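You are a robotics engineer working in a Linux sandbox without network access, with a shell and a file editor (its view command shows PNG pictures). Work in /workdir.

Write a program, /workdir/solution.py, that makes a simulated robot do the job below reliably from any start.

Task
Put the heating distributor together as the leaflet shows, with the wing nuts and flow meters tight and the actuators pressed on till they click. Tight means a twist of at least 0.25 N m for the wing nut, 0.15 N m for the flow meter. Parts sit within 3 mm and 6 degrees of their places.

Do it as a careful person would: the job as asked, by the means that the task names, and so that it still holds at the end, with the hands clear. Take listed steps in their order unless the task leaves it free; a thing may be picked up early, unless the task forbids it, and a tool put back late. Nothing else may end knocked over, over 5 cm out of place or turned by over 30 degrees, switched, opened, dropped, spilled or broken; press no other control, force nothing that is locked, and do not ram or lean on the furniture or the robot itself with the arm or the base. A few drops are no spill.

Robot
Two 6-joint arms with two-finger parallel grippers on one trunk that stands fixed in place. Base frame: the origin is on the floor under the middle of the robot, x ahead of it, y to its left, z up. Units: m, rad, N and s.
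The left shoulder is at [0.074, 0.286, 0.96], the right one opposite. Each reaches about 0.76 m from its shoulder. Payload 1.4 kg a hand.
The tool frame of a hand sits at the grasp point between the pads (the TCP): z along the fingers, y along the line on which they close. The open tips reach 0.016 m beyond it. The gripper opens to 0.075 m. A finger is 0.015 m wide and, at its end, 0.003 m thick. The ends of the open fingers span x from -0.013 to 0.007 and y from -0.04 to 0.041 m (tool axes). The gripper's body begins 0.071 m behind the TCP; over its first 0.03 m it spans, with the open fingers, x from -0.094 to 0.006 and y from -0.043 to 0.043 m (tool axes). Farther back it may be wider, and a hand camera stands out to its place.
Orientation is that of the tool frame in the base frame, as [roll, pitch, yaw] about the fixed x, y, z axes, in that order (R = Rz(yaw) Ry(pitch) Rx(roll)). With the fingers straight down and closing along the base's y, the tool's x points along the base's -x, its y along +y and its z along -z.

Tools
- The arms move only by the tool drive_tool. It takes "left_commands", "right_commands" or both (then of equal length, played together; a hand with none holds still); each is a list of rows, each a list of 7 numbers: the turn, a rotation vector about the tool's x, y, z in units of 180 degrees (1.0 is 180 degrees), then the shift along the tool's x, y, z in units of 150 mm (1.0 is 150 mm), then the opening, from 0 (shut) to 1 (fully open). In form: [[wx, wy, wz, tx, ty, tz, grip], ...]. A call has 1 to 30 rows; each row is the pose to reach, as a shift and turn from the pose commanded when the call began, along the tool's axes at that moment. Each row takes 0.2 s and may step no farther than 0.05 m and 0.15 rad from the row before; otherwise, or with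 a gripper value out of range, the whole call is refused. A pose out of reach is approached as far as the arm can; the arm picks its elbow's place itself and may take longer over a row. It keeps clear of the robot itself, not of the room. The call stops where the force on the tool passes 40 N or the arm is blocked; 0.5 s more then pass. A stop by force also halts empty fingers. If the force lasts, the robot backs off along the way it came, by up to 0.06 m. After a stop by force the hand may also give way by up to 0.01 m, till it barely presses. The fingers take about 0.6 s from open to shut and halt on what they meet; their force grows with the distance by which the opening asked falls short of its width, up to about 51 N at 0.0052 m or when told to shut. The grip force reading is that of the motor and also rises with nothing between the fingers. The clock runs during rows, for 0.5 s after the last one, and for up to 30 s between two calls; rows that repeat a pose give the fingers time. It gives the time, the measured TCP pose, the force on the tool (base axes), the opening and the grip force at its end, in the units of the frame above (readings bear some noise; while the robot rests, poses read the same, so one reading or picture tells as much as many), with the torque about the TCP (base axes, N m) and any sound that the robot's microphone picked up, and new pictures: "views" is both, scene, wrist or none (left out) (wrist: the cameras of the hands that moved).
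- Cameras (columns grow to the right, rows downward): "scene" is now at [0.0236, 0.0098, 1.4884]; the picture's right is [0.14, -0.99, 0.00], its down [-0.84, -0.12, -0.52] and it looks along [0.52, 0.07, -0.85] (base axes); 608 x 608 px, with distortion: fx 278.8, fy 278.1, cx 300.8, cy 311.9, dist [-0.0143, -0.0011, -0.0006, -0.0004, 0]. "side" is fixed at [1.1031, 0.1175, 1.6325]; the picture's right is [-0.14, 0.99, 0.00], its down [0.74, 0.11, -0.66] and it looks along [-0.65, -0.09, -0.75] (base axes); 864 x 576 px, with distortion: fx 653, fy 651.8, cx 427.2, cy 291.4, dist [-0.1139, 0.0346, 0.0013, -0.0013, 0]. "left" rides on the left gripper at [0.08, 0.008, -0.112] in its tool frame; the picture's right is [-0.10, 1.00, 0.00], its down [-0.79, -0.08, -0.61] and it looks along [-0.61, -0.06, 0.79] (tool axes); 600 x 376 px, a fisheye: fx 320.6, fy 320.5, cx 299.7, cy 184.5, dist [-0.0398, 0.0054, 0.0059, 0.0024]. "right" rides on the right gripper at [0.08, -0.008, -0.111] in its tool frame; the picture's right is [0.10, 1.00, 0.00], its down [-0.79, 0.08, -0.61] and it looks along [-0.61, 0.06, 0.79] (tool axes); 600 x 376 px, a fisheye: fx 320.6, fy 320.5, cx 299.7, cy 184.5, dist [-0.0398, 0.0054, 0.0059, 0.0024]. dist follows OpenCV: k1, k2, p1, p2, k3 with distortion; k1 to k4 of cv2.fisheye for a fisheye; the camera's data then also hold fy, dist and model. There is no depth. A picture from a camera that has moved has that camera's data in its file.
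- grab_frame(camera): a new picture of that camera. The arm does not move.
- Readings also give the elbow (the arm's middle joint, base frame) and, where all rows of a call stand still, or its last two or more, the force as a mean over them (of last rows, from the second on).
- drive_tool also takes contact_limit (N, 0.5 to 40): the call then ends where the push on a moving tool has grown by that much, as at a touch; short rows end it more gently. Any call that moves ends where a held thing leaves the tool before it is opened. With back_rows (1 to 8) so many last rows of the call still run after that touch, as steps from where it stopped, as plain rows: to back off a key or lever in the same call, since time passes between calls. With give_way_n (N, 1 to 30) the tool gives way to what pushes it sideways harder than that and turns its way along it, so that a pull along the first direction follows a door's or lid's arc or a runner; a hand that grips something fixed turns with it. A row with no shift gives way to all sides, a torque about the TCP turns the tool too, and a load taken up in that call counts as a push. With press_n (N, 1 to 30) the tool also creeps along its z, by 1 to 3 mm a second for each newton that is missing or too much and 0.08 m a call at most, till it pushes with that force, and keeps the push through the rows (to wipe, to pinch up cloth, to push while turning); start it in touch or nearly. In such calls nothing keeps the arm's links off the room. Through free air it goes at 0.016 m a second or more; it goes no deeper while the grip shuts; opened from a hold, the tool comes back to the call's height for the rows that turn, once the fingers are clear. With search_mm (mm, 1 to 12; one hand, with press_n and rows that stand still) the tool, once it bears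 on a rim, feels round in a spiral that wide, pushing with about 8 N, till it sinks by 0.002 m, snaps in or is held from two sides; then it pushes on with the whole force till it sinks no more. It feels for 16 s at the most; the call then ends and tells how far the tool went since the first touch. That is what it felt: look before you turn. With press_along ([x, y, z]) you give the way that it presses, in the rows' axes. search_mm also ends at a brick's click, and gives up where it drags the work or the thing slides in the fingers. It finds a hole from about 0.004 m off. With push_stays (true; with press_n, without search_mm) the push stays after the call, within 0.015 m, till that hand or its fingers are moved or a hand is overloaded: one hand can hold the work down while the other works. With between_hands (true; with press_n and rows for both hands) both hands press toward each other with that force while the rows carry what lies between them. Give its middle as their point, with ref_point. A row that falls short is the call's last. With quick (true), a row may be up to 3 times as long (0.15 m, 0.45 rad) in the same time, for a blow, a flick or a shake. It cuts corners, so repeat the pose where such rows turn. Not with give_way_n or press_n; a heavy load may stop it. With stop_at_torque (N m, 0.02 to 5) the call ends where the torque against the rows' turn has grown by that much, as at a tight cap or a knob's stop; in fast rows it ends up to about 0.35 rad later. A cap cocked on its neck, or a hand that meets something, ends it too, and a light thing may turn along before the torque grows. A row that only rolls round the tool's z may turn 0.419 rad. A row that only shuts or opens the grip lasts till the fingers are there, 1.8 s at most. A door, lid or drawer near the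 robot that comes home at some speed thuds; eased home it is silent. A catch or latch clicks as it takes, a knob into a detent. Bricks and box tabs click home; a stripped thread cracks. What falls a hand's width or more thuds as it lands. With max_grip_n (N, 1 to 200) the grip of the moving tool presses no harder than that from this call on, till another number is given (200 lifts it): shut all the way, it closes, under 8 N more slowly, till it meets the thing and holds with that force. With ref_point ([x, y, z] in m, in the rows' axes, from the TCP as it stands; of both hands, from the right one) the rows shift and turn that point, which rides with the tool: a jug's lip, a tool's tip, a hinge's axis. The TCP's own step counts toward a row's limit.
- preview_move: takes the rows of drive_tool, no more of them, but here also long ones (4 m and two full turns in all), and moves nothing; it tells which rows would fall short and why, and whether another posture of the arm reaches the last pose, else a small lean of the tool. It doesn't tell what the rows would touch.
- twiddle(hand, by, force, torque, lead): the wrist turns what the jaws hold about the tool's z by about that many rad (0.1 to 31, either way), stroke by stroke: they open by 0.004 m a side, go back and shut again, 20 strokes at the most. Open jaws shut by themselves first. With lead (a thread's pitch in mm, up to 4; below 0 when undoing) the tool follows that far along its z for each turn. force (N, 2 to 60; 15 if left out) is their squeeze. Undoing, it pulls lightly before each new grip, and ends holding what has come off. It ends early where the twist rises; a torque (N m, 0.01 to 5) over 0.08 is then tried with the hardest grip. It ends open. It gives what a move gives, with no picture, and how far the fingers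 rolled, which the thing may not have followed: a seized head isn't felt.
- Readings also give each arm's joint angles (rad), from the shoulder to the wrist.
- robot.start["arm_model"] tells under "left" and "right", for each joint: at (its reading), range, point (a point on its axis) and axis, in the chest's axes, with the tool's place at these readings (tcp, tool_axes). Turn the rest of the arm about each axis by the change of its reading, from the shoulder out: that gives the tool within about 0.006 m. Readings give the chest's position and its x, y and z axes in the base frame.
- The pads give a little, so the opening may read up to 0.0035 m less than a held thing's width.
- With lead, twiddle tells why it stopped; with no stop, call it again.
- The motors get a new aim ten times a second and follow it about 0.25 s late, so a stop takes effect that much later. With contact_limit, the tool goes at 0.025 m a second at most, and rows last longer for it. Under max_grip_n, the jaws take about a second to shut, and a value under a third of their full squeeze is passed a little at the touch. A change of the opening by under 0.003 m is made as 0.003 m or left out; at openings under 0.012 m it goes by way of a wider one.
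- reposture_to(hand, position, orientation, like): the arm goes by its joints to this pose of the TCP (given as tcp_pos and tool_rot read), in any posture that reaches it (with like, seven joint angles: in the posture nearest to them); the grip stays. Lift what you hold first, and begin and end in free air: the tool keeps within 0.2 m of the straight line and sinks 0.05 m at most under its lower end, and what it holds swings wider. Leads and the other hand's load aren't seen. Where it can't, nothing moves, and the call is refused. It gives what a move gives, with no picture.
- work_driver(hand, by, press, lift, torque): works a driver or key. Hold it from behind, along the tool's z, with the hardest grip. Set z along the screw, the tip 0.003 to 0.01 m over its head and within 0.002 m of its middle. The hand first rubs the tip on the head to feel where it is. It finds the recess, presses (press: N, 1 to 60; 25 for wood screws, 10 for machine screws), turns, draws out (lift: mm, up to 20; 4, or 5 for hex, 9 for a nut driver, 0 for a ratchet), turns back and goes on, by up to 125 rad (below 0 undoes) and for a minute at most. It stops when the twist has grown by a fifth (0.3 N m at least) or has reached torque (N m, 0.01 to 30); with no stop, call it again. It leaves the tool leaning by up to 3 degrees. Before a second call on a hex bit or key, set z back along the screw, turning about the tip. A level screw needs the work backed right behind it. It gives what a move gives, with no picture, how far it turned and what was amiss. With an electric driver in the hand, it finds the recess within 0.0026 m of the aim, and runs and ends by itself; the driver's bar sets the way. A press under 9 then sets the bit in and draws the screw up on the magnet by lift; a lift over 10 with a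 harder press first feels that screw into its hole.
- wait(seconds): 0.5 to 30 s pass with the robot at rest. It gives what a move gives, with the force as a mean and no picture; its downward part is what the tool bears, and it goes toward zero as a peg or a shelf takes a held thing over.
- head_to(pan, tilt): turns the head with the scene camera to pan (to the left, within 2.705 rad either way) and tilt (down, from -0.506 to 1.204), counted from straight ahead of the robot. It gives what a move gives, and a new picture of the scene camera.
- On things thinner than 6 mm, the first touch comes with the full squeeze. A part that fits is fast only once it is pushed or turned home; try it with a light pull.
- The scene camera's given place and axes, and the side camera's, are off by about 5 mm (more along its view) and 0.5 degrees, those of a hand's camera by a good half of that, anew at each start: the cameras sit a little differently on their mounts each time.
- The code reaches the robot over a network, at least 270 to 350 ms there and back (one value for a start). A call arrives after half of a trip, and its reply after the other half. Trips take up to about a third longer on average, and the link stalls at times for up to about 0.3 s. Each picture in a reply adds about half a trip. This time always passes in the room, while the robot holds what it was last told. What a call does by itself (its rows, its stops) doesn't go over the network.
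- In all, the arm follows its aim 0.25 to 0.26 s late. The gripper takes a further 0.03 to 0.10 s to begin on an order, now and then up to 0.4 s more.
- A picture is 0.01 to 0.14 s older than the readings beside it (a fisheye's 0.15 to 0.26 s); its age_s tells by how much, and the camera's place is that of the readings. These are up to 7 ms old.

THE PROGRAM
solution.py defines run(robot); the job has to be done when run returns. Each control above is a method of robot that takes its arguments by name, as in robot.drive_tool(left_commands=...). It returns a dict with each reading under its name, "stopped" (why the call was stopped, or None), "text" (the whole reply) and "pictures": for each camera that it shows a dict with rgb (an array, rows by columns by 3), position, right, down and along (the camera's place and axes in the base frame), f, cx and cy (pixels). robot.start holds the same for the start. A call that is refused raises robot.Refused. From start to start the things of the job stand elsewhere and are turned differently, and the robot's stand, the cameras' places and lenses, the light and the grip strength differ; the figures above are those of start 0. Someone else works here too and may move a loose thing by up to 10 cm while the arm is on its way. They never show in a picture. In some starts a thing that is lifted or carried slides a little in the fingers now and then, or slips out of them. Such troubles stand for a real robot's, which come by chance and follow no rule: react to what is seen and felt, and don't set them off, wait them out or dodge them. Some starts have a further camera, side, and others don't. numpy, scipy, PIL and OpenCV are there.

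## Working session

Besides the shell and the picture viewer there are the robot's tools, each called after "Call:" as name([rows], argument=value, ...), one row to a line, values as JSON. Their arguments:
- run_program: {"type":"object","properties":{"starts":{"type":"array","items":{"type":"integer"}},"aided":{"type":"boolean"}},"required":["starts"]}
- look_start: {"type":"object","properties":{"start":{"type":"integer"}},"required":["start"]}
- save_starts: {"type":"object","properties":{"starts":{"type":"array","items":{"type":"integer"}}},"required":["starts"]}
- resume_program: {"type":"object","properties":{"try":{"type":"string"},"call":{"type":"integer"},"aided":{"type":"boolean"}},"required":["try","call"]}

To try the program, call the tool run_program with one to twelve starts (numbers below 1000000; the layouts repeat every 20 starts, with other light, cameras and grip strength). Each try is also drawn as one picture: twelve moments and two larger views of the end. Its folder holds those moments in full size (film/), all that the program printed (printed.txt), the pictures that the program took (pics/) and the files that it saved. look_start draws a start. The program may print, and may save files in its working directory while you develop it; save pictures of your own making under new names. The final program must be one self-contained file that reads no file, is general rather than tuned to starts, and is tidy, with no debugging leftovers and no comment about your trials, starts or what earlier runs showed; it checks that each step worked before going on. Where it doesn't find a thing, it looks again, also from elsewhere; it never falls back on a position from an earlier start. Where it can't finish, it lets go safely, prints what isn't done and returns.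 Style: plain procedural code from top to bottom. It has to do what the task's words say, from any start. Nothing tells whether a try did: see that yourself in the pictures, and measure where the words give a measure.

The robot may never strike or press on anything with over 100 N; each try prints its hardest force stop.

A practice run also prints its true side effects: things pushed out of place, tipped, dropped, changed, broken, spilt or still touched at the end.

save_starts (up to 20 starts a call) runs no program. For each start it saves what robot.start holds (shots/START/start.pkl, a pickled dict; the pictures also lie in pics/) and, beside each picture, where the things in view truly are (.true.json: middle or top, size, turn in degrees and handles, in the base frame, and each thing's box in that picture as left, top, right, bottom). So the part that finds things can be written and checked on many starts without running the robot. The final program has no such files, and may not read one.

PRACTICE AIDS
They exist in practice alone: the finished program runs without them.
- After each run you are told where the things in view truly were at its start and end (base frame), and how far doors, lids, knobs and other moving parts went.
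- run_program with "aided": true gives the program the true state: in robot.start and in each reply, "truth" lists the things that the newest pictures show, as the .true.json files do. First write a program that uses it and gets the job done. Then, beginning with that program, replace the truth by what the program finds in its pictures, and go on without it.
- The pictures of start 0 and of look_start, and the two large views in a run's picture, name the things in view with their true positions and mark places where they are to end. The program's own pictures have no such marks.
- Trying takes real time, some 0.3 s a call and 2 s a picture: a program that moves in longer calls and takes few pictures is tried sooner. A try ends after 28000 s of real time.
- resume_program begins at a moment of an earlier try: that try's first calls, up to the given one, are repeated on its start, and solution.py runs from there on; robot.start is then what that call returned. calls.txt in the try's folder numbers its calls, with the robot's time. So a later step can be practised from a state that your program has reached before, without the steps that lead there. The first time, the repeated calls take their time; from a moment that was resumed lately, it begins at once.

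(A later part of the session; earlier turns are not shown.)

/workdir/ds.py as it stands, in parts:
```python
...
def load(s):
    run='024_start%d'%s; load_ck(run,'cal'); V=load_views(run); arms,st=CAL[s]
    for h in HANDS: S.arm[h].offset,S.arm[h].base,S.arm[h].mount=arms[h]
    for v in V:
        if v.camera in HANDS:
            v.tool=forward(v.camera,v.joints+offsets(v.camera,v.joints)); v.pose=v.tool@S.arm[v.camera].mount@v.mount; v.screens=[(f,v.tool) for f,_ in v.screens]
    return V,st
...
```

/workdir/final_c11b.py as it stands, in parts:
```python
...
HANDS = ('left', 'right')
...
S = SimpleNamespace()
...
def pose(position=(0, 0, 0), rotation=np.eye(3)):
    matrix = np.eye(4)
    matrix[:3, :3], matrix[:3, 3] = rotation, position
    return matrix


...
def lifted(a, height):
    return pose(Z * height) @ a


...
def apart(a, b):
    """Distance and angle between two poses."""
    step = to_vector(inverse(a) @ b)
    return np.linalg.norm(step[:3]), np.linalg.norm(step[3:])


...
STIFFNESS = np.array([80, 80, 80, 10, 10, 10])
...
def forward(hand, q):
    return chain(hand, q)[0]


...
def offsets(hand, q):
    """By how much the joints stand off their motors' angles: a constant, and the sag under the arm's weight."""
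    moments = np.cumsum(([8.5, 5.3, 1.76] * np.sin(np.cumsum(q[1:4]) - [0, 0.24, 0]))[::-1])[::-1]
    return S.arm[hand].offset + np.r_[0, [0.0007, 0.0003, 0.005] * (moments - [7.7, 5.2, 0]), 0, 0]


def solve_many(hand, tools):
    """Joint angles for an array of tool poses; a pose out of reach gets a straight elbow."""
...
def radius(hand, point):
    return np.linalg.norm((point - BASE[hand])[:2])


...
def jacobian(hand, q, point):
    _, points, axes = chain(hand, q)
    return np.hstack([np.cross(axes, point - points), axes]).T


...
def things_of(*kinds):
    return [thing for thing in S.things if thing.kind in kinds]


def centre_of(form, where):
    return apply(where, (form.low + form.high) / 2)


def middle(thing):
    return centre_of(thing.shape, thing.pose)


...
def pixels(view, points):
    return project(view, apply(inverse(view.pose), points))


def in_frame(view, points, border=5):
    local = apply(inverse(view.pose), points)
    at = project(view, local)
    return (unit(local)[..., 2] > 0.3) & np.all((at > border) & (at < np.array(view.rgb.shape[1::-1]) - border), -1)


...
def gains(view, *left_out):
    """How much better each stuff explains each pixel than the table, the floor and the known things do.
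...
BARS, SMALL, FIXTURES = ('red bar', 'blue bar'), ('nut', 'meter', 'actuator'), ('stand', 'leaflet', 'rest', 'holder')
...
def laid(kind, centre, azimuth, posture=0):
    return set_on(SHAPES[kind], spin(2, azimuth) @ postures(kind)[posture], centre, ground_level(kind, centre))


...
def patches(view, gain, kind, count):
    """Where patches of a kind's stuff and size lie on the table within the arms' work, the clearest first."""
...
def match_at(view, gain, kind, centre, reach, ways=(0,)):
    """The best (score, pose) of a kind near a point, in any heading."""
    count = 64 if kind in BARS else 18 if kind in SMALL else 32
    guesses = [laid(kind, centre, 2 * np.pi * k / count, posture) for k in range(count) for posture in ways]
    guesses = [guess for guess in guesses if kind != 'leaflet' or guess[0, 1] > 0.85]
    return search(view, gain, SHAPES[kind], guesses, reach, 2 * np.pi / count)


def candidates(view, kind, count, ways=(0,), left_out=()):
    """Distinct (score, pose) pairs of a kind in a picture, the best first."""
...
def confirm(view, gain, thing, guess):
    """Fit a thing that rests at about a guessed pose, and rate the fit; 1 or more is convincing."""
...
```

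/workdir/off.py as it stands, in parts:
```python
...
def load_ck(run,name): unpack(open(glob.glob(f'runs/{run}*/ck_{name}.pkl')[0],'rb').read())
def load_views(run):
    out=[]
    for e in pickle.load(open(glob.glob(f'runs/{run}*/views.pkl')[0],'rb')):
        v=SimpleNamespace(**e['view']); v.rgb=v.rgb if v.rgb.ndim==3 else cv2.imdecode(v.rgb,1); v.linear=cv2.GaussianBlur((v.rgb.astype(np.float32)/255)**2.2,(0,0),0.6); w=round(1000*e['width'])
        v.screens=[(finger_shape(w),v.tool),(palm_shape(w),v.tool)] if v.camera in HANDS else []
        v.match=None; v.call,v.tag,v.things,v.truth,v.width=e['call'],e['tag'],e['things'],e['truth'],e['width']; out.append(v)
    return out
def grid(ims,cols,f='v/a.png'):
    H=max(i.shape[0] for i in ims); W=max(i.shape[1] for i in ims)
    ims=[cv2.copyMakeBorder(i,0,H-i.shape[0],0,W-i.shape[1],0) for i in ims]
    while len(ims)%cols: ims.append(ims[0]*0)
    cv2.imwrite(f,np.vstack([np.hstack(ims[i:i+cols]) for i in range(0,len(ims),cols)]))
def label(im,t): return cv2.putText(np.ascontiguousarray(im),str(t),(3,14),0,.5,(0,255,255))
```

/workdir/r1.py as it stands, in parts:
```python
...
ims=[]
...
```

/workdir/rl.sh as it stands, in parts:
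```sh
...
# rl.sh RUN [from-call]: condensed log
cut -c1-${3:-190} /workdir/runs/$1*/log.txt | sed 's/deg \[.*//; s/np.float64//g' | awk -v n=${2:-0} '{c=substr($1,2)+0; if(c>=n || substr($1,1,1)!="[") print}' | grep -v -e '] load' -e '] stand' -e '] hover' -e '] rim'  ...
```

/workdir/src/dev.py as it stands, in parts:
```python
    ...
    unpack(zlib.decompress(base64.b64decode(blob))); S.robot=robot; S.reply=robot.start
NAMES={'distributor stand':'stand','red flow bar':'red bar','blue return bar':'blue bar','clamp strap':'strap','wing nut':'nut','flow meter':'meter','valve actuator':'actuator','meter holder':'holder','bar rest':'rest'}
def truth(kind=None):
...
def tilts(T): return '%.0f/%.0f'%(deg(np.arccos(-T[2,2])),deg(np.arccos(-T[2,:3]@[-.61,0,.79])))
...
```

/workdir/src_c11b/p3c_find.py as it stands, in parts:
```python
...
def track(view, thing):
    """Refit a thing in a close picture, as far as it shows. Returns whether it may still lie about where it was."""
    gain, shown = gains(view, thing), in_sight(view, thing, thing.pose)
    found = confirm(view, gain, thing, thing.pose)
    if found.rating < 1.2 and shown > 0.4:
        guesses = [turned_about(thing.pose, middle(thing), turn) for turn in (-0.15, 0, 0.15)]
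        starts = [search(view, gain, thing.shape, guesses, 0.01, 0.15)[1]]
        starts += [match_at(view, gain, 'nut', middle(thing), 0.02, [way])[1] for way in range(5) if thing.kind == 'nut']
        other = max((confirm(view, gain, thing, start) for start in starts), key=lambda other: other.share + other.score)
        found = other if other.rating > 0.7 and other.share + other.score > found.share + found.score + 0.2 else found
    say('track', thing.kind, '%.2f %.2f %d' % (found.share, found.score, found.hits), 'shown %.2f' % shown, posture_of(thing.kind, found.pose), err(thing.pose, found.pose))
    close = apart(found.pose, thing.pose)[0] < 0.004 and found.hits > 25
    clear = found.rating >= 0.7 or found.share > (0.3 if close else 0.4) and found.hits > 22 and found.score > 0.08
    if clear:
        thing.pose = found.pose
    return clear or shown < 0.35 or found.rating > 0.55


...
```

```bash
cd /workdir && ls runs/046_start202 | head -30; sed -n '2434,2438p' runs/046_start202/calls.txt | cut -c1-400; cat off.py; for r in 205 206 209 217 218; do echo == $r; grep -e PRESS -e 'blocked' -e 'snap' runs/046_start$r/log.txt | cut -c1-130 | head -16; done
```

```text
calls.txt
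ck_blue1.pkl
ck_cal.pkl
ck_meter1.pkl
ck_meter2.pkl
ck_meter3.pkl
ck_nut1.pkl
ck_nut2.pkl
ck_red1.pkl
ck_strap1.pkl
ck_strap2.pkl
film
film.png
log.txt
pics
printed.txt
solution.py
views.pkl
2434 4915.2 s drive_tool
2435 4917.3 s drive_tool
2436 4919.8 s drive_tool
2437 4920.9 s reposture_to
2438 4922.8 s drive_tool
"""offline helpers: import * gives the program's namespace plus stored views"""
import glob,pickle
for _f in sorted(glob.glob('src/p*.py'))+['src/dev.py']: exec(compile(open(_f).read(),_f,'exec'))
S.balance={}
def load_ck(run,name): unpack(open(glob.glob(f'runs/{run}*/ck_{name}.pkl')[0],'rb').read())
def load_views(run):
    out=[]
    for e in pickle.load(open(glob.glob(f'runs/{run}*/views.pkl')[0],'rb')):
        v=SimpleNamespace(**e['view']); v.rgb=v.rgb if v.rgb.ndim==3 else cv2.imdecode(v.rgb,1); v.linear=cv2.GaussianBlur((v.rgb.astype(np.float32)/255)**2.2,(0,0),0.6); w=round(1000*e['width'])
        v.screens=[(finger_shape(w),v.tool),(palm_shape(w),v.tool)] if v.camera in HANDS else []
        v.match=None; v.call,v.tag,v.things,v.truth,v.width=e['call'],e['tag'],e['things'],e['truth'],e['width']; out.append(v)
    return out
def grid(ims,cols,f='v/a.png'):
    H=max(i.shape[0] for i in ims); W=max(i.shape[1] for i in ims)
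    ims=[cv2.copyMakeBorder(i,0,H-i.shape[0],0,W-i.shape[1],0) for i in ims]
    while len(ims)%cols: ims.append(ims[0]*0)
    cv2.imwrite(f,np.vstack([np.hstack(ims[i:i+cols]) for i in range(0,len(ims),cols)]))
def label(im,t): return cv2.putText(np.ascontiguousarray(im),str(t),(3,14),0,.5,(0,255,255))
== 205
[1404 t3449] PRESS 4 [-0.8 -0.9  0.2] mm [-0.2  0.3 -0.1] deg [-0.9, 0.0, 7.6] False
[1405 t3451] PRESS 12 [-1.2 -0.5 -0.6] mm [-0.1 -0.  -0.1] deg [4.05, -0.29, 10.94] False
[1406 t3452] PRESS 18 [-1.9 -0.4 -1.4] mm [-0.   0.9 -0.1] deg [-3.11, -0.42, 16.62] False
[1407 t3452]    >> drive_tool {} None | heard: snap
[1407 t3454] PRESS 23 [-1.  -0.4 -2.5] mm [-0.   0.4 -0.1] deg [3.19, 0.06, 20.3] True
[1485 t3590] PRESS 4 [-0.2 -0.2 -0. ] mm [-0.   0.1 -0.1] deg [0.0, 0.5, 8.3] False
[1486 t3592] PRESS 12 [-0.1 -0.3 -0.3] mm [-0.   0.1  0. ] deg [0.44, 0.57, 10.66] False
[1487 t3594] PRESS 18 [-0.4 -0.2 -0.6] mm [-0.   0.2 -0.3] deg [3.41, 0.02, 14.69] False
[1488 t3595] PRESS 23 [-2.1 -0.6 -1.8] mm [-0.1  0.5 -0.2] deg [2.92, 0.62, 18.86] False
[1489 t3595]    >> drive_tool {} None | heard: snap
[1489 t3597] PRESS 28 [-0.2 -0.4 -2.3] mm [-0.  0. -0.] deg [-1.31, -0.03, 20.35] True
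[1556 t3749] PRESS 4 [-1.1 -0.4  0.1] mm [ 0.   0.1 -0.1] deg [-0.8, 0.5, 7.0] False
[1557 t3751] PRESS 12 [-1.1 -0.6 -0.9] mm [-0.1  0.3  0.1] deg [-3.58, -1.02, 10.7] False
[1558 t3753] PRESS 18 [-0.6 -0.4 -1.3] mm [-0.1  0.3  0.1] deg [-3.51, -1.06, 14.28] False
[1559 t3753]    >> drive_tool {} None | heard: snap
[1559 t3755] PRESS 23 [-0.8 -0.4 -2.2] mm [-0.1  0.4 -0. ] deg [2.15, 0.72, 19.38] True
== 206
[890 t2417] PRESS 4 [-0.9 -0.4 -0.3] mm [ 0.   0.1 -0. ] deg [-0.9, -0.6, 5.7] False
[891 t2419] PRESS 12 [-0.9 -0.4 -1.7] mm [ 0.   0.4 -0. ] deg [-5.55, 0.53, 10.15] False
[892 t2421] PRESS 18 [-1.3 -0.4 -2.2] mm [ 0.   0.3 -0. ] deg [3.13, -0.63, 14.81] False
[893 t2423] PRESS 23 [-1.3 -0.3 -2.4] mm [-0.   0.3 -0. ] deg [-1.08, -0.75, 14.83] False
[894 t2423]    >> drive_tool {} None | heard: snap
[894 t2424] PRESS 28 [-1.5 -0.3 -4.1] mm [-0.   0.5  0. ] deg [-0.38, -0.59, 19.17] True
[952 t2556] PRESS 4 [-1.1 -0.2 -0.1] mm [0.  0.2 0.2] deg [-0.4, -1.0, 6.3] False
[953 t2557] PRESS 12 [-1.  -0.1 -0.8] mm [ 0.   0.3 -0. ] deg [2.85, -1.07, 11.76] False
[954 t2559] PRESS 18 [-1.  -0.1 -1.7] mm [ 0.   0.2 -0. ] deg [3.4, -1.39, 14.3] False
[955 t2561] PRESS 23 [-1.9 -0.  -2.6] mm [ 0.   0.5 -0. ] deg [-0.35, 0.0, 15.26] False
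[956 t2561]    >> drive_tool {} None | heard: snap
[956 t2563] PRESS 28 [-1.8 -0.1 -4.1] mm [ 0.   0.6 -0. ] deg [-0.41, -0.39, 19.65] True
[1010 t2695] PRESS 4 [-1.2  0.7 -0.5] mm [ 0.1  0.3 -0. ] deg [3.1, -0.6, 8.9] False
[1011 t2696] PRESS 12 [-1.3  0.7 -1.2] mm [ 0.1  0.4 -0. ] deg [-2.92, 1.29, 8.43] False
[1012 t2698] PRESS 18 [-1.3  0.8 -1.6] mm [ 0.2  0.4 -0. ] deg [1.57, -0.36, 12.04] False
[1013 t2700] PRESS 23 [-2.   0.8 -2.6] mm [ 0.2  0.6 -0. ] deg [-0.58, 0.2, 15.7] False
== 209
[971 t2454] PRESS 4 [-1.2  0.7  0.7] mm [ 0.1  0.3 -0. ] deg [-0.6, 0.3, 7.7] False
[972 t2456] PRESS 12 [-2.2  1.2 -1. ] mm [ 0.2  0.4 -0.1] deg [3.34, -1.52, 14.07] False
[973 t2456]    >> drive_tool {} None | heard: snap
[973 t2458] PRESS 18 [-2.3  1.6 -1.7] mm [ 0.5  0.8 -0.1] deg [-3.68, 1.7, 18.36] True
[1022 t2574] PRESS 4 [-0.9  0.5  0.6] mm [0.1 0.2 0. ] deg [-0.5, 1.6, 8.1] False
[1023 t2575] PRESS 12 [-1.9  1.1 -0.6] mm [0.3 0.5 0. ] deg [2.05, -0.92, 13.6] False
[1024 t2577] PRESS 18 [-2.6  1.8 -1. ] mm [0.5 0.7 0. ] deg [-0.85, 0.56, 16.62] False
[1025 t2577]    >> drive_tool {} None | heard: snap
[1025 t2579] PRESS 23 [-5.2  3.3 -3.7] mm [0.8 1.3 0. ] deg [-0.46, 1.03, 21.15] True
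[1101 t2719] PRESS 4 [-0.8  0.9  0.6] mm [ 0.2 -0.  -0.1] deg [-3.8, 3.2, 6.1] False
[1102 t2721] PRESS 12 [-0.6  0.8 -0.9] mm [ 0.3  0.2 -0.1] deg [-5.08, 3.63, 11.98] False
[1103 t2723] PRESS 18 [-4.   3.2 -2.6] mm [0.6 0.5 0. ] deg [2.42, -1.56, 16.55] False
[1104 t2723]    >> drive_tool {} None | heard: snap
[1104 t2724] PRESS 23 [-5.7  4.8 -7.7] mm [1.7 2.  0.1] deg [-3.41, 2.8, 22.78] True
== 217
[919 t2387] PRESS 4 [-0.3  0.1  0.9] mm [-0.1  0.1 -0.2] deg [3.7, 0.0, 10.0] False
[920 t2388] PRESS 12 [-1.   0.3  0.2] mm [-0.   0.3  0.1] deg [-1.55, 0.05, 10.48] False
[921 t2388]    >> drive_tool {} None | heard: snap
[921 t2390] PRESS 18 [-1.3  0.4 -1.7] mm [-0.   0.3  0. ] deg [2.76, -0.8, 18.66] True
[975 t2516] PRESS 4 [0.2 0.5 0.6] mm [ 0.1 -0.1 -0.1] deg [5.5, -1.4, 10.9] False
[976 t2518] PRESS 12 [-0.1  0.6  0.3] mm [ 0.1 -0.1 -0.1] deg [-1.95, 0.49, 11.25] False
[977 t2520] PRESS 18 [-0.1  0.6 -1. ] mm [ 0.2  0.3 -0.1] deg [-2.54, 0.98, 16.57] False
[978 t2520]    >> drive_tool {} None | heard: snap
[978 t2522] PRESS 23 [-0.7  0.7 -2.7] mm [ 0.1  0.  -0. ] deg [2.83, -0.75, 20.33] True
[1035 t2655] PRESS 4 [1.2 1.2 1. ] mm [ 0.7 -0.2  0.2] deg [4.2, -0.6, 10.1] False
[1036 t2657] PRESS 12 [ 0.5  1.6 -0.1] mm [-0.   0.1  0. ] deg [4.03, -1.54, 11.72] False
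[1037 t2659] PRESS 18 [ 0.4  1.4 -0.7] mm [ 0.7 -0.1 -0. ] deg [-0.64, 0.89, 14.61] False
[1038 t2660] PRESS 23 [-0.2  1.4 -1. ] mm [0.4 0.1 0.4] deg [0.41, -0.05, 17.55] False
[1039 t2660]    >> drive_tool {} None | heard: snap
[1039 t2662] PRESS 28 [-1.5  1.8 -3.9] mm [ 0.4  0.4 -0. ] deg [-0.1, -0.21, 22.9] True
== 218
[92 t229]    >> drive_tool {} stopped in row 10 (left hand): the arm was blocked; the commanded pose is now the measured one | sto
[1042 t2650] PRESS 4 [-1.1 -0.  -0.2] mm [0.2 0.1 0.1] deg [5.1, 2.4, 7.3] False
[1043 t2652] PRESS 12 [-1.2 -0.7 -1.7] mm [-0.1  0.5 -0. ] deg [-6.56, -0.87, 10.39] False
[1044 t2654] PRESS 18 [-3.7 -1.2 -3.6] mm [-0.1  0.5 -0. ] deg [1.06, 0.66, 15.19] False
[1045 t2654]    >> drive_tool {} None | heard: snap / stops so far: 1
[1045 t2656] PRESS 23 [-4.4 -1.2 -6.2] mm [-0.3  1.6  0.1] deg [-4.08, 0.17, 21.92] True
[1120 t2834] PRESS 4 [-0.8 -0.3 -0.3] mm [-0.1  0.1 -0. ] deg [-1.5, -0.7, 6.6] False
[1121 t2836] PRESS 12 [-1.2 -0.3 -1. ] mm [-0.1  0.2 -0. ] deg [-2.24, -0.21, 8.79] False
[1122 t2838] PRESS 18 [-2.  -0.3 -2.2] mm [-0.1  0.6 -0. ] deg [-4.04, -0.07, 13.28] False
[1123 t2840] PRESS 23 [-2.3 -0.3 -2.4] mm [-0.1  0.7 -0. ] deg [0.29, -0.15, 15.97] False
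[1124 t2840]    >> drive_tool {} None | heard: snap / stops so far: 1
[1124 t2842] PRESS 28 [-3.6 -0.3 -4.5] mm [-0.1  1.2 -0. ] deg [-1.54, -0.19, 19.3] True
[1206 t3025] PRESS 4 [-1.8  0.2 -0.4] mm [-0.2  0.2 -0.1] deg [-1.7, -0.7, 7.7] False
[1207 t3026] PRESS 12 [-2.4  0.1 -2.1] mm [-0.2  0.6  0. ] deg [-6.97, -0.39, 11.05] False
[1208 t3028] PRESS 18 [-2.9  0.1 -2.2] mm [-0.1  0.8  0.1] deg [-3.46, 0.01, 11.95] False
[1209 t3028]    >> drive_tool {} None | heard: snap / stops so far: 1
```

```bash
cd /workdir && cat > t_press.py <<'EOF'
exec(open("off.py").read())
import re,sys
for r in sys.argv[1:]:
    log=open(glob.glob(f'runs/{r}/log.txt')[0]).read().split('\n'); load_ck(r,'cal')
    ev=[(int(l[1:].split()[0]),l) for l in log if l.startswith('[') and ('PRESS' in l or 'blocked' in l)]
    E=[e for e in pickle.load(open(f'runs/{r}/views.pkl','rb')) if e['tag']=='press']
    for e,nx in list(zip(E,E[1:]+[dict(call=1e9)]))[:5]:
        v=e['view']; h=v['camera']; mine=[l for c,l in ev if e['call']<c<nx['call']]
        q=solve_many(h,lifted(v['tool'],-.025)); T=forward(h,q); J=jacobian(h,q,T[:3,3])
        ok=[float(l.split()[3]) for l in mine if 'PRESS' in l]; blk=any('blocked' in l for l in mine)
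        P=(4,12,18,23,28,33,38,44); p=P[len(ok)] if blk else max(ok)
        out=[]
        for pp in ([max(ok)] if ok else [])+([p] if blk else []):
            d=-pp*J[2]/STIFFNESS; out.append('%2d: dq %s tcp %3.0fmm %.2frad'%(pp,np.round(d[1:5],2),1000*apart(T,forward(h,q+d))[0],apart(T,forward(h,q+d))[1]))
        print(r[-3:],h[0],'r%.2f'%radius(h,T[:3,3]),tilts(T),'BLK' if blk else '   ',' | '.join(out))
EOF
python3 t_press.py 046_start{201,202,216,205,206,209,217,218} 2>&1 | cut -c1-170
```

```text
201 r r0.57 40/78 BLK 18: dq [0.12 0.08 0.22 0.  ] tcp 138mm 0.42rad | 23: dq [0.16 0.11 0.28 0.  ] tcp 174mm 0.54rad
201 l r0.58 40/78 BLK 18: dq [ 0.12  0.08  0.22 -0.  ] tcp 137mm 0.42rad | 23: dq [ 0.16  0.11  0.28 -0.  ] tcp 172mm 0.54rad
201 l r0.54 35/72 BLK 18: dq [ 0.12  0.08  0.18 -0.  ] tcp 119mm 0.37rad | 23: dq [ 0.15  0.1   0.23 -0.  ] tcp 150mm 0.48rad
202 l r0.56 46/84 BLK  4: dq [0.03 0.02 0.06 0.  ] tcp  36mm 0.10rad | 12: dq [0.09 0.06 0.17 0.  ] tcp 107mm 0.31rad
202 l r0.56 45/82 BLK 12: dq [0.09 0.06 0.15 0.03] tcp 100mm 0.30rad | 18: dq [0.13 0.08 0.23 0.05] tcp 148mm 0.44rad
202 l r0.56 45/83 BLK 12: dq [ 0.09  0.06  0.15 -0.03] tcp 101mm 0.30rad | 18: dq [ 0.13  0.08  0.23 -0.05] tcp 148mm 0.45rad
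202 l r0.56 60/97 BLK  4: dq [0.03 0.02 0.07 0.  ] tcp  42mm 0.12rad | 12: dq [0.09 0.06 0.22 0.  ] tcp 125mm 0.37rad
202 l r0.56 60/97 BLK  4: dq [0.03 0.02 0.07 0.01] tcp  40mm 0.12rad | 12: dq [0.08 0.06 0.2  0.04] tcp 117mm 0.35rad
216 l r0.66 60/98 BLK  4: dq [0.03 0.02 0.07 0.  ] tcp  47mm 0.13rad | 12: dq [0.09 0.06 0.22 0.  ] tcp 137mm 0.38rad
216 l r0.66 60/98 BLK 12: dq [0.09 0.06 0.2  0.04] tcp 127mm 0.36rad | 18: dq [0.14 0.09 0.3  0.06] tcp 187mm 0.54rad
216 l r0.65 60/98 BLK  4: dq [0.03 0.02 0.07 0.01] tcp  43mm 0.12rad | 12: dq [0.09 0.06 0.2  0.04] tcp 126mm 0.36rad
216 l r0.65 60/98 BLK  4: dq [ 0.03  0.02  0.07 -0.01] tcp  43mm 0.12rad | 12: dq [ 0.09  0.06  0.2  -0.04] tcp 126mm 0.36rad
216 l r0.65 55/93 BLK 12: dq [0.09 0.06 0.21 0.  ] tcp 128mm 0.36rad | 18: dq [0.14 0.09 0.31 0.  ] tcp 188mm 0.54rad
205 l r0.33 5/42     23: dq [ 0.09  0.06 -0.06 -0.  ] tcp  45mm 0.10rad
205 l r0.34 5/43     28: dq [ 0.11  0.08 -0.06 -0.  ] tcp  56mm 0.13rad
205 l r0.35 6/43     23: dq [ 0.1   0.06 -0.05 -0.  ] tcp  49mm 0.11rad
206 l r0.43 10/48     28: dq [ 0.14  0.09 -0.   -0.  ] tcp  82mm 0.22rad
206 l r0.43 10/48     28: dq [ 0.14  0.09 -0.01 -0.  ] tcp  84mm 0.22rad
206 l r0.45 15/53     28: dq [0.15 0.09 0.05 0.  ] tcp  97mm 0.30rad
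209 l r0.47 20/58     18: dq [ 0.11  0.07  0.08 -0.  ] tcp  80mm 0.25rad
209 l r0.49 25/62     23: dq [ 0.14  0.09  0.14 -0.  ] tcp 116mm 0.37rad
209 l r0.51 30/68     23: dq [ 0.15  0.1   0.19 -0.01] tcp 136mm 0.43rad
217 l r0.41 10/47     18: dq [ 0.09  0.06 -0.01  0.  ] tcp  51mm 0.14rad
217 l r0.43 10/48     23: dq [ 0.12  0.07 -0.    0.  ] tcp  70mm 0.19rad
217 l r0.45 15/53     28: dq [ 0.15  0.09  0.06 -0.  ] tcp  99mm 0.30rad
218 l r0.51 26/63     23: dq [ 0.14  0.09  0.15 -0.  ] tcp 119mm 0.38rad
218 l r0.48 20/58     28: dq [0.16 0.1  0.12 0.  ] tcp 120mm 0.38rad
218 l r0.49 25/63     23: dq [0.14 0.09 0.14 0.  ] tcp 114mm 0.37rad
```

```bash
cd /workdir && cat > t_lay.py <<'EOF'
exec(open("off.py").read())
import json
for s in range(20):
    th={}
    for f in sorted(glob.glob(f'shots/{s}/pics/*.true.json')):
        for t in json.load(open(f))['things']: th[(t['name'],tuple(t['centre']))]=t
    T=list(th.values()); st=[t for t in T if t['name']=='distributor stand'][0]; y0=st['centre'][1]
    own=[t for t in T if NAMES.get(t['name']) in SMALL+('strap',)]; other=[t for t in T if t['name'] not in NAMES and 'leaflet' not in t['name']]
    R=lambda t:min(radius(h,np.array(t['centre'])) for h in HANDS)
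    o=max(other,key=lambda t:t['centre'][1]) if other else None
    print(s,'stand %.2f %.2f %4.0f'%(*st['centre'][:2],st['yaw']),'own dy %.2f..%.2f'%(min(t['centre'][1]-y0 for t in own),max(t['centre'][1]-y0 for t in own)),len(own),'other',o and (o['name'][:14],round(o['centre'][1]-y0,2)),'far',[(NAMES[t['name']],round(R(t),3),int(t['yaw'])) for t in own if R(t)>.62])
EOF
python3 t_lay.py 2>&1 | sed 's/np.float64//g' | cut -c1-220; grep -e 'locate actuator' -e 'SETBACK' -e 'track actuator' runs/046_start210/log.txt | cut -c1-110 | awk 'NR<=8 || NR%4==0' | head -50
```

```text
0 stand 0.54 0.06  -90 own dy -0.44..0.18 10 other ('thumb screw', -0.55) far [('actuator', (0.683), 66)]
1 stand 0.51 0.00   98 own dy -0.43..0.11 10 other ('thumb screw', -0.55) far [('actuator', (0.621), 3)]
2 stand 0.55 0.20   98 own dy -0.49..0.04 10 other ('thumb screw', -0.6) far [('nut', (0.631), -179), ('actuator', (0.645), 60)]
3 stand 0.50 0.21  -95 own dy -0.44..0.12 10 other ('thumb screw', -0.59) far [('meter', (0.631), -172), ('actuator', (0.658), -124)]
4 stand 0.56 0.16  180 own dy -0.46..0.06 10 other ('thumb screw', -0.55) far [('meter', (0.678), 114), ('meter', (0.659), 9)]
5 stand 0.44 0.36  -90 own dy -0.43..0.20 10 other ('thumb screw', -0.55) far []
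6 stand 0.54 0.22  -86 own dy -0.43..-0.02 10 other ('thumb screw', -0.57) far []
7 stand 0.62 0.11  -79 own dy -0.45..0.18 10 other ('thumb screw', -0.55) far [('nut', (0.743), 119), ('actuator', (0.669), 72)]
8 stand 0.57 -0.01  -95 own dy -0.39..0.18 10 other ('thumb screw', -0.54) far [('actuator', (0.739), 70), ('meter', (0.687), -43)]
9 stand 0.54 0.06  -90 own dy -0.44..0.12 10 other ('thumb screw', -0.55) far [('meter', (0.674), -28)]
10 stand 0.49 0.24  -89 own dy -0.45..0.03 10 other ('thumb screw', -0.63) far [('nut', (0.682), -152)]
11 stand 0.59 0.17   98 own dy -0.44..0.10 10 other ('thumb screw', -0.56) far []
12 stand 0.49 0.14    1 own dy -0.38..0.25 10 other ('thumb screw', -0.53) far []
13 stand 0.51 0.21  -86 own dy -0.51..0.09 10 other ('thumb screw', -0.6) far []
14 stand 0.52 0.19  -87 own dy -0.44..-0.13 10 other ('thumb screw', -0.63) far [('actuator', (0.645), 74)]
15 stand 0.59 0.15 -107 own dy -0.46..0.08 10 other ('thumb screw', -0.6) far [('actuator', (0.642), 130)]
16 stand 0.64 0.13   84 own dy -0.48..0.05 10 other ('thumb screw', -0.57) far [('nut', (0.706), -93)]
17 stand 0.53 0.19  -85 own dy -0.50..0.08 10 other ('thumb screw', -0.59) far []
18 stand 0.61 0.34 -101 own dy -0.48..0.05 10 other ('thumb screw', -0.62) far [('meter', (0.656), 135)]
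19 stand 0.59 0.11  -90 own dy -0.47..0.08 10 other ('thumb screw', -0.56) far [('meter', (0.653), 7), ('actuator', (0.7), 119), ('meter', (0.711), -121)]
[44 t137] locate actuator 0.09 0.39 11 0 [-3.5  0.1 -0.9] mm [-0.   0.1 -2.8] deg
[44 t137] locate actuator 0.94 0.77 145 0 [-0.1 -2.  -0.5] mm [-0.3  0.4  3.8] deg
[46 t145] locate actuator 0.10 0.43 10 0 [-1.4 -1.6 -0.3] mm [-0.   0.  -1.8] deg
[50 t158] locate actuator 0.17 0.35 17 0 [ 3.8 -5.3 -1.4] mm [-0.   0.   4.9] deg
[55 t177] locate actuator 0.88 0.84 129 0 [ 8.7 -0.4  0.7] mm [-0.1 -0.  18.7] deg
[66 t206] locate actuator 0.11 0.39 15 0 [-4.  -0.3 -0.9] mm [-0.   0.1 -2.1] deg
[68 t213] locate actuator 0.09 0.41 11 0 [-1.2 -0.9 -0.3] mm [-0.   0.  -1.8] deg
[73 t232] locate actuator 0.10 0.38 14 0 [-5.4 -0.6 -1.5] mm [-0.   0.2  0.1] deg
[81 t260] locate actuator 0.14 0.41 17 0 [ 4.4 -1.3  0.3] mm [ 0.   0.  -0.8] deg
[85 t274] locate actuator 0.10 -0.10 8 0 [4.1 1.4 0.6] mm [-0.  -0.   1.2] deg
[89 t285] locate actuator 0.23 0.46 30 0 [-1.5 -0.6 -0.5] mm [-0.  -0.   0.5] deg
[91 t292] locate actuator 0.24 0.47 21 0 [-3.6  1.8 -0.1] mm [-0.   0.1 -6.6] deg
[93 t299] locate actuator 0.04 -0.00 5 0 [-1.6 -3.2  1.4] mm [-0.  -0.1  0.8] deg
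[97 t314] locate actuator 0.79 0.51 33 0 [-3.5 -1.8  0.3] mm [ 0.1 -0.  -1.9] deg
[110 t363] track actuator 0.40 -0.18 27 shown 0.94 0 [ 1.7 -0.2 -2.1] mm [-0.3  0.   0.6] deg
[285 t731] SETBACK the fingers missed the nut
[414 t1024] SETBACK the nut is not where it was
[718 t1845] SETBACK the right arm was stopped on its way
[1291 t3403] track actuator 0.58 0.63 76 shown 1.00 0 [ 1.4 -1.   0.1] mm [0.  0.  0.4] deg
[1340 t3511] locate actuator 0.21 0.45 24 0 [-0.7 -3.1 -0.3] mm [ 0.   0.  -0.2] deg
[1351 t3552] locate actuator 0.12 0.16 15 0 [-1.1  1.5 -0.1] mm [ 0.  -0.   3.9] deg
[1359 t3579] locate actuator 0.20 0.48 26 0 [-3.2 -0.3 -1.1] mm [ 0.1  0.  -3.6] deg
[1361 t3586] locate actuator 0.23 0.49 20 0 [ 1.3 -1.5  0.2] mm [ 0.   0.  -2.5] deg
[1363 t3591] locate actuator 0.06 -0.11 8 0 [ 3.8 -1.1  2.6] mm [ 0.   0.  -1.6] deg
[1367 t3604] locate actuator 0.00 0.11 0 0 [ 0.  -0.   6.2] mm [-0.  0. -0.] deg
[1369 t3610] locate actuator 0.31 0.36 29 0 [ 3.3 -1.7  1.9] mm [ 0.  -0.1 -4.3] deg
[1373 t3632] track actuator 0.25 0.42 31 shown 1.00 0 [-5.   3.6 -1.7] mm [-0.1 -0.  -1.1] deg
[1390 t3665] locate actuator 0.16 0.29 18 0 [1.4 0.3 0.1] mm [-0.  -0.   0.9] deg
[1401 t3705] locate actuator 0.02 0.18 2 0 [-0.4  0.   0. ] mm [-0. -0.  0.] deg
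[1407 t3725] locate actuator 0.00 -0.11 0 2 [ 0.   0.  -6.4] mm [-0. -0.  0.] deg
[1409 t3732] locate actuator 0.56 0.21 53 0 [ 0.4 -3.2  3.3] mm [-0.1  0.   1. ] deg
[1413 t3743] locate actuator 0.24 0.39 28 0 [-0.7 -1.4 -0.3] mm [-0.1  0.   3.4] deg
[1415 t3750] locate actuator 0.07 0.13 2 0 [-1.3 -1.   6. ] mm [ 0.   0.  -0.9] deg
[1419 t3761] locate actuator 0.23 0.46 28 2 [ 3.1 -0.6 -0.2] mm [-0.2 -0.1 -0.2] deg
[1421 t3767] locate actuator 0.00 0.18 0 0 [0.  0.  4.7] mm [0. 0. 0.] deg
[1425 t3780] locate actuator 0.34 0.46 43 0 [-2.7 -2.3 -1.2] mm [0.  0.1 0.9] deg
[1429 t3791] locate actuator 0.32 0.42 29 0 [-1.1 -1.  -0.3] mm [0.  0.  1.2] deg
[1433 t3812] track actuator 0.98 0.85 126 shown 1.00 0 [-0.4 -0.7 -0.5] mm [ 0.3  0.5 -0.5] deg
[1454 t3866] track actuator 0.80 0.90 112 shown 1.00 0 [-1.  -3.4 -0.5] mm [0.3 0.  0.3] deg
[1500 t3980] locate actuator 0.14 0.34 13 2 [ 2.6 -0.1  0. ] mm [-0.   0.1 -0.8] deg
[1511 t4020] locate actuator 0.00 0.21 0 0 [-0.4  0.   0. ] mm [-0. -0.  0.] deg
[1517 t4040] locate actuator 0.38 0.53 22 2 [-0.1 -3.2  0.5] mm [-0.2  0.   0.1] deg
[1519 t4046] locate actuator 0.49 0.20 46 0 [-1.1 -2.7  2.7] mm [-0.1 -0.  -1.2] deg
[1523 t4056] locate actuator 0.27 0.43 34 0 [ 0.1 -2.8 -0.5] mm [-0.1  0.   4. ] deg
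[1527 t4081] SETBACK the actuator is not where it was
[1539 t4123] locate actuator 0.12 0.30 11 0 [-0.4  0.5  0.2] mm [ 0.   0.  -3.5] deg
[1547 t4151] locate actuator 0.04 0.32 5 0 [ 3.5 -0.1 -0.1] mm [-0.   0.   2.1] deg
[1551 t4164] locate actuator 0.20 0.46 18 0 [-0.  -3.7  0.2] mm [ 0.  -0.  -1.6] deg
[1553 t4170] locate actuator 0.29 0.52 20 0 [-0.1 -3.7  1.5] mm [-0.   0.  -2.3] deg
[1557 t4182] locate actuator 0.50 0.59 27 2 [ 0.2 -1.9  1.2] mm [-0.2  0.   0.1] deg
```

```bash
cd /workdir && cat > t_loc.py <<'EOF'
import glob,re,numpy as np,collections
D=collections.defaultdict(list)
for f in glob.glob('runs/04[2-6]*/log.txt'):
    L=open(f).read().split('\n')
    for l in L:
        m=re.match(r'\[(\d+) t\d+\] locate (.+?) (\S+) (\S+) (\d+) (\d) ',l)
        if m:
            k,a,b,h=m[2],float(m[3]),float(m[4]),int(m[5])
            if min(a/.4,h/22,b/(.1 if 'bar' in k else .3),(a+b)/(.8 if 'bar' in k else 1))>=1: D[k,'210' in f].append((a+b,h,f[5:-8],m[1]))
for k,v in sorted(D.items()):
    a=np.array([x[:2] for x in v]); print(k,len(v),np.percentile(a[:,0],[0,5,10,25,50,90]).round(2),np.percentile(a[:,1],[0,5,10,25,50,90]).round())
print(sorted(D['actuator',True]))
print(sorted(D['actuator',False])[:12])
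print(sorted(D['meter',False])[:12])
EOF
python3 t_loc.py | cut -c1-900
```

```text
('actuator', False) 180 [1.11 1.47 1.57 1.64 1.75 1.85] [ 61.  93.  96. 109. 121. 143.]
('actuator', True) 37 [1.   1.01 1.02 1.05 1.1  1.71] [ 22.  23.  23.  27.  29. 123.]
('blue bar', False) 38 [1.   1.11 1.11 1.26 1.34 1.43] [159. 165. 168. 178. 212. 309.]
('blue bar', True) 1 [1.29 1.29 1.29 1.29 1.29 1.29] [230. 230. 230. 230. 230. 230.]
('holder', False) 32 [1.13 1.15 1.16 1.23 1.32 1.52] [ 79.  86.  88.  95. 112. 137.]
('holder', True) 1 [1.16 1.16 1.16 1.16 1.16 1.16] [77. 77. 77. 77. 77. 77.]
('meter', False) 164 [1.19 1.32 1.38 1.49 1.63 1.74] [ 55.  68.  77.  89.  98. 116.]
('meter', True) 10 [1.23 1.25 1.27 1.38 1.52 1.62] [ 57.  58.  59.  69.  84. 112.]
('nut', False) 211 [1.   1.08 1.14 1.28 1.4  1.61] [23. 27. 55. 70. 79. 95.]
('nut', True) 18 [1.09 1.14 1.2  1.3  1.44 1.56] [53. 56. 58. 73. 78. 94.]
('red bar', False) 27 [1.15 1.17 1.2  1.26 1.32 1.41] [149. 168. 169. 176. 194. 261.]
('red bar', True) 2 [1.31 1.31 1.31 1.32 1.33 1.35] [182. 183. 184. 187. 192. 199.]
('strap', False) 77 [1.02 1.23 1.36 1.6  1.69 1.79] [ 92.  96. 100. 111. 123. 138.]
('strap', True) 2 [1.72 1.73 1.73 1.76 1.79 1.85] [128. 129. 130. 133. 138. 145.]
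[(1.0, 22, '046_start210', '2033'), (1.01, 22, '046_start210', '2170'), (1.01, 27, '046_start210', '1589'), (1.01, 27, '046_start210', '2088'), (1.02, 27, '046_start210', '2243'), (1.02, 29, '046_start210', '1525'), (1.04, 53, '046_start210', '2262'), (1.04, 53, '046_start210', '2262'), (1.05, 23, '046_start210', '1749'), (1.05, 57, '046_start210', '2262'), (1.06, 29, '046_start210', '1663'), (1.06, 55, '046_start210', '2201'), (1.07, 55, '046_start210', '2050'), (1.08, 29, '046_start210', '1733'), (1.08, 31, '046_start210', '1626'), (1.08, 58, '046_start210', '2201'), (1.08, 58, '046_start210', '2201'), (1.0899999999999999, 27, '046_start210', '1557'), (1.1, 23, '046_start210', '1371'), (1.1, 27, '046_start210', '2017'), (1.1099999999999999, 31, '046_start210', '2136'), (1.13, 28, '046_start210', '1797'), (1.15, 29, '046_start210', '1943'), (1.1600000000000001, 27, '046_start210', '1904
[(1.1099999999999999, 85, '046_start206', '42'), (1.1300000000000001, 65, '042_start0', '43'), (1.33, 97, '046_start207', '42'), (1.38, 80, '042_start0', '45'), (1.41, 89, '046_start208', '1215'), (1.43, 105, '046_start206', '46'), (1.44, 104, '043_start4', '44'), (1.45, 96, '046_start207', '46'), (1.45, 122, '046_start209', '42'), (1.47, 94, '045_start24', '49'), (1.49, 92, '045_start24', '45'), (1.5, 102, '042_start14', '44')]
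[(1.19, 57, '046_start211', '44'), (1.2, 68, '046_start206', '42'), (1.2200000000000002, 73, '042_start14', '48'), (1.27, 55, '046_start209', '49'), (1.28, 76, '046_start208', '48'), (1.29, 73, '046_start218', '42'), (1.31, 57, '046_start207', '48'), (1.31, 74, '043_start19', '1430'), (1.32, 83, '043_start19', '94'), (1.33, 79, '046_start202', '619'), (1.3399999999999999, 78, '043_start4', '48'), (1.34, 79, '046_start207', '44')]
```

```bash
cd /workdir && cat > t_210.py <<'EOF'
exec(open("off.py").read())
say=lambda *a:None
load_ck('046_start210','cal'); V=load_views('046_start210'); c=np.array([.631,.148,.76]); ims=[]
acts=things_of('actuator'); print([middle(t) for t in acts], middle(things_of('leaflet')[0]), things_of('leaflet')[0].pose[:3,3])
th=min(acts,key=lambda t:middle(t)[1])
for v in V:
    if v.call>130: break
    tr=[t for t in v.truth or [] if t['name']=='valve actuator' and np.linalg.norm(np.array(t['centre'])-c)<.03]
    if tr: yaw=tr[0]['yaw']
    if in_frame(v,c[None],20)[0] and v.tag in('head','inspect','again','cal'):
        try: yaw
        except NameError: continue
        if v.tag=='cal' and v.call<25: continue
        if v.tag=='cal': v.tool=forward(v.camera,v.joints+offsets(v.camera,v.joints)); v.pose=v.tool@S.arm[v.camera].mount@v.mount; v.screens=[(s[0],v.tool) for s in v.screens]
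        th.pose=laid('actuator',c,np.radians(yaw)-np.pi/2); g=gains(v,th)
        f=confirm(v,g,th,match_at(v,g,'actuator',c,.015)[1]); C=candidates(v,'actuator',8,(0,),[th])
        P=patches(v,g,'actuator',20)
        print(v.call,v.tag,v.camera,'d%.2f'%np.linalg.norm(c-v.pose[:3,3]),'%.2f %.2f %d'%(f.share,f.score,f.hits),'patch',[k for k,p in enumerate(P) if np.linalg.norm((p-c)[:2])<.03],[(round(s,2),int(1000*np.linalg.norm(centre_of(th.shape,w)-c))) for s,w in C[:4]])
        u,w=pixels(v,c[None])[0].astype(int); im=cv2.copyMakeBorder(v.rgb[:,:,::-1],80,80,80,80,0)[w+20:w+140,u+20:u+140]; ims.append(label(cv2.resize(im,None,fx=2,fy=2,interpolation=cv2.INTER_CUBIC),v.call))
grid(ims[:12],4)
EOF
OMP_NUM_THREADS=1 python3 t_210.py 2>&1 | sed 's/np.float64//g;s/np.float32//g' | cut -c1-200 | head -30
```

```text
[array([0.5789, 0.0304, 0.7607]), array([ 0.5408, -0.1942,  0.7598]), array([ 0.5881, -0.3182,  0.7601])] [0.7466 0.2127 0.8675] [0.6491 0.2128 0.74  ]
7 head scene d0.96 0.89 0.27 58 patch [4] [((0.44), 461), ((0.41), 496), ((0.4), 472), ((0.39), 10)]
29 cal right d0.37 0.82 0.30 74 patch [0] [((0.34), 5), ((0.16), 505), ((0.16), 490), ((0.13), 503)]
31 cal right d0.38 0.51 0.16 22 patch [] [((0.09), 269), ((0.06), 418), ((0.05), 230), ((0.04), 403)]
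33 cal right d0.42 0.22 0.05 17 patch [] [((0.58), 438), ((0.56), 460), ((0.2), 109), ((0.17), 346)]
35 cal right d0.35 0.36 0.18 21 patch [] [((0.35), 284), ((0.33), 406), ((0.31), 444), ((0.27), 378)]
40 cal right d0.40 0.00 0.17 0 patch [11] [((0.22), 483), ((0.15), 32), ((0.11), 451), ((0.09), 270)]
42 cal right d0.31 0.88 0.27 66 patch [1] [((0.29), 3), ((0.14), 542), ((0.13), 341), ((0.12), 532)]
46 inspect right d0.59 0.00 0.00 0 patch [] [((0.49), 480), ((0.47), 518), ((0.45), 563), ((0.27), 377)]
48 inspect right d0.56 0.00 0.07 0 patch [] [((0.43), 515), ((0.36), 491), ((0.26), 288), ((0.26), 330)]
50 inspect right d0.34 0.44 0.13 20 patch [0] [((0.23), 139), ((0.19), 347), ((0.17), 263), ((0.16), 248)]
55 inspect left d0.25 0.17 0.19 7 patch [8] [((0.51), 457), ((0.5), 487), ((0.49), 429), ((0.45), 460)]
57 inspect left d0.39 0.86 0.10 12 patch [4] [((0.2), 338), ((0.14), 18), ((0.1), 235), ((0.03), 127)]
59 inspect left d0.42 0.00 0.00 0 patch [] [((0.47), 440), ((0.46), 471), ((0.23), 485), ((0.23), 433)]
61 inspect left d0.50 0.96 0.33 105 patch [] [((0.36), 13), ((0.14), 543), ((0.1), 490), ((0.1), 309)]
68 inspect right d0.59 0.00 0.00 0 patch [] [((0.5), 480), ((0.46), 517), ((0.44), 562), ((0.27), 376)]
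71 again scene d0.96 0.83 0.28 53 patch [4] [((0.45), 468), ((0.4), 479), ((0.39), 508), ((0.39), 473)]
75 inspect right d0.59 0.00 0.00 0 patch [] [((0.49), 480), ((0.46), 516), ((0.44), 564), ((0.24), 376)]
79 inspect right d0.59 0.00 0.00 0 patch [] [((0.49), 508), ((0.47), 517), ((0.19), 344), ((-0.09), 391)]
83 inspect right d0.62 0.00 0.00 0 patch [] [((0.51), 479), ((0.46), 516), ((0.33), 474), ((0.18), 325)]
105 inspect left d0.25 0.17 0.17 7 patch [7] [((0.5), 460), ((0.49), 431), ((0.46), 461), ((0.34), 521)]
127 inspect right d0.36 0.81 0.34 46 patch [1] [((0.85), 193), ((0.32), 6), ((0.16), 204), ((0.15), 155)]
```

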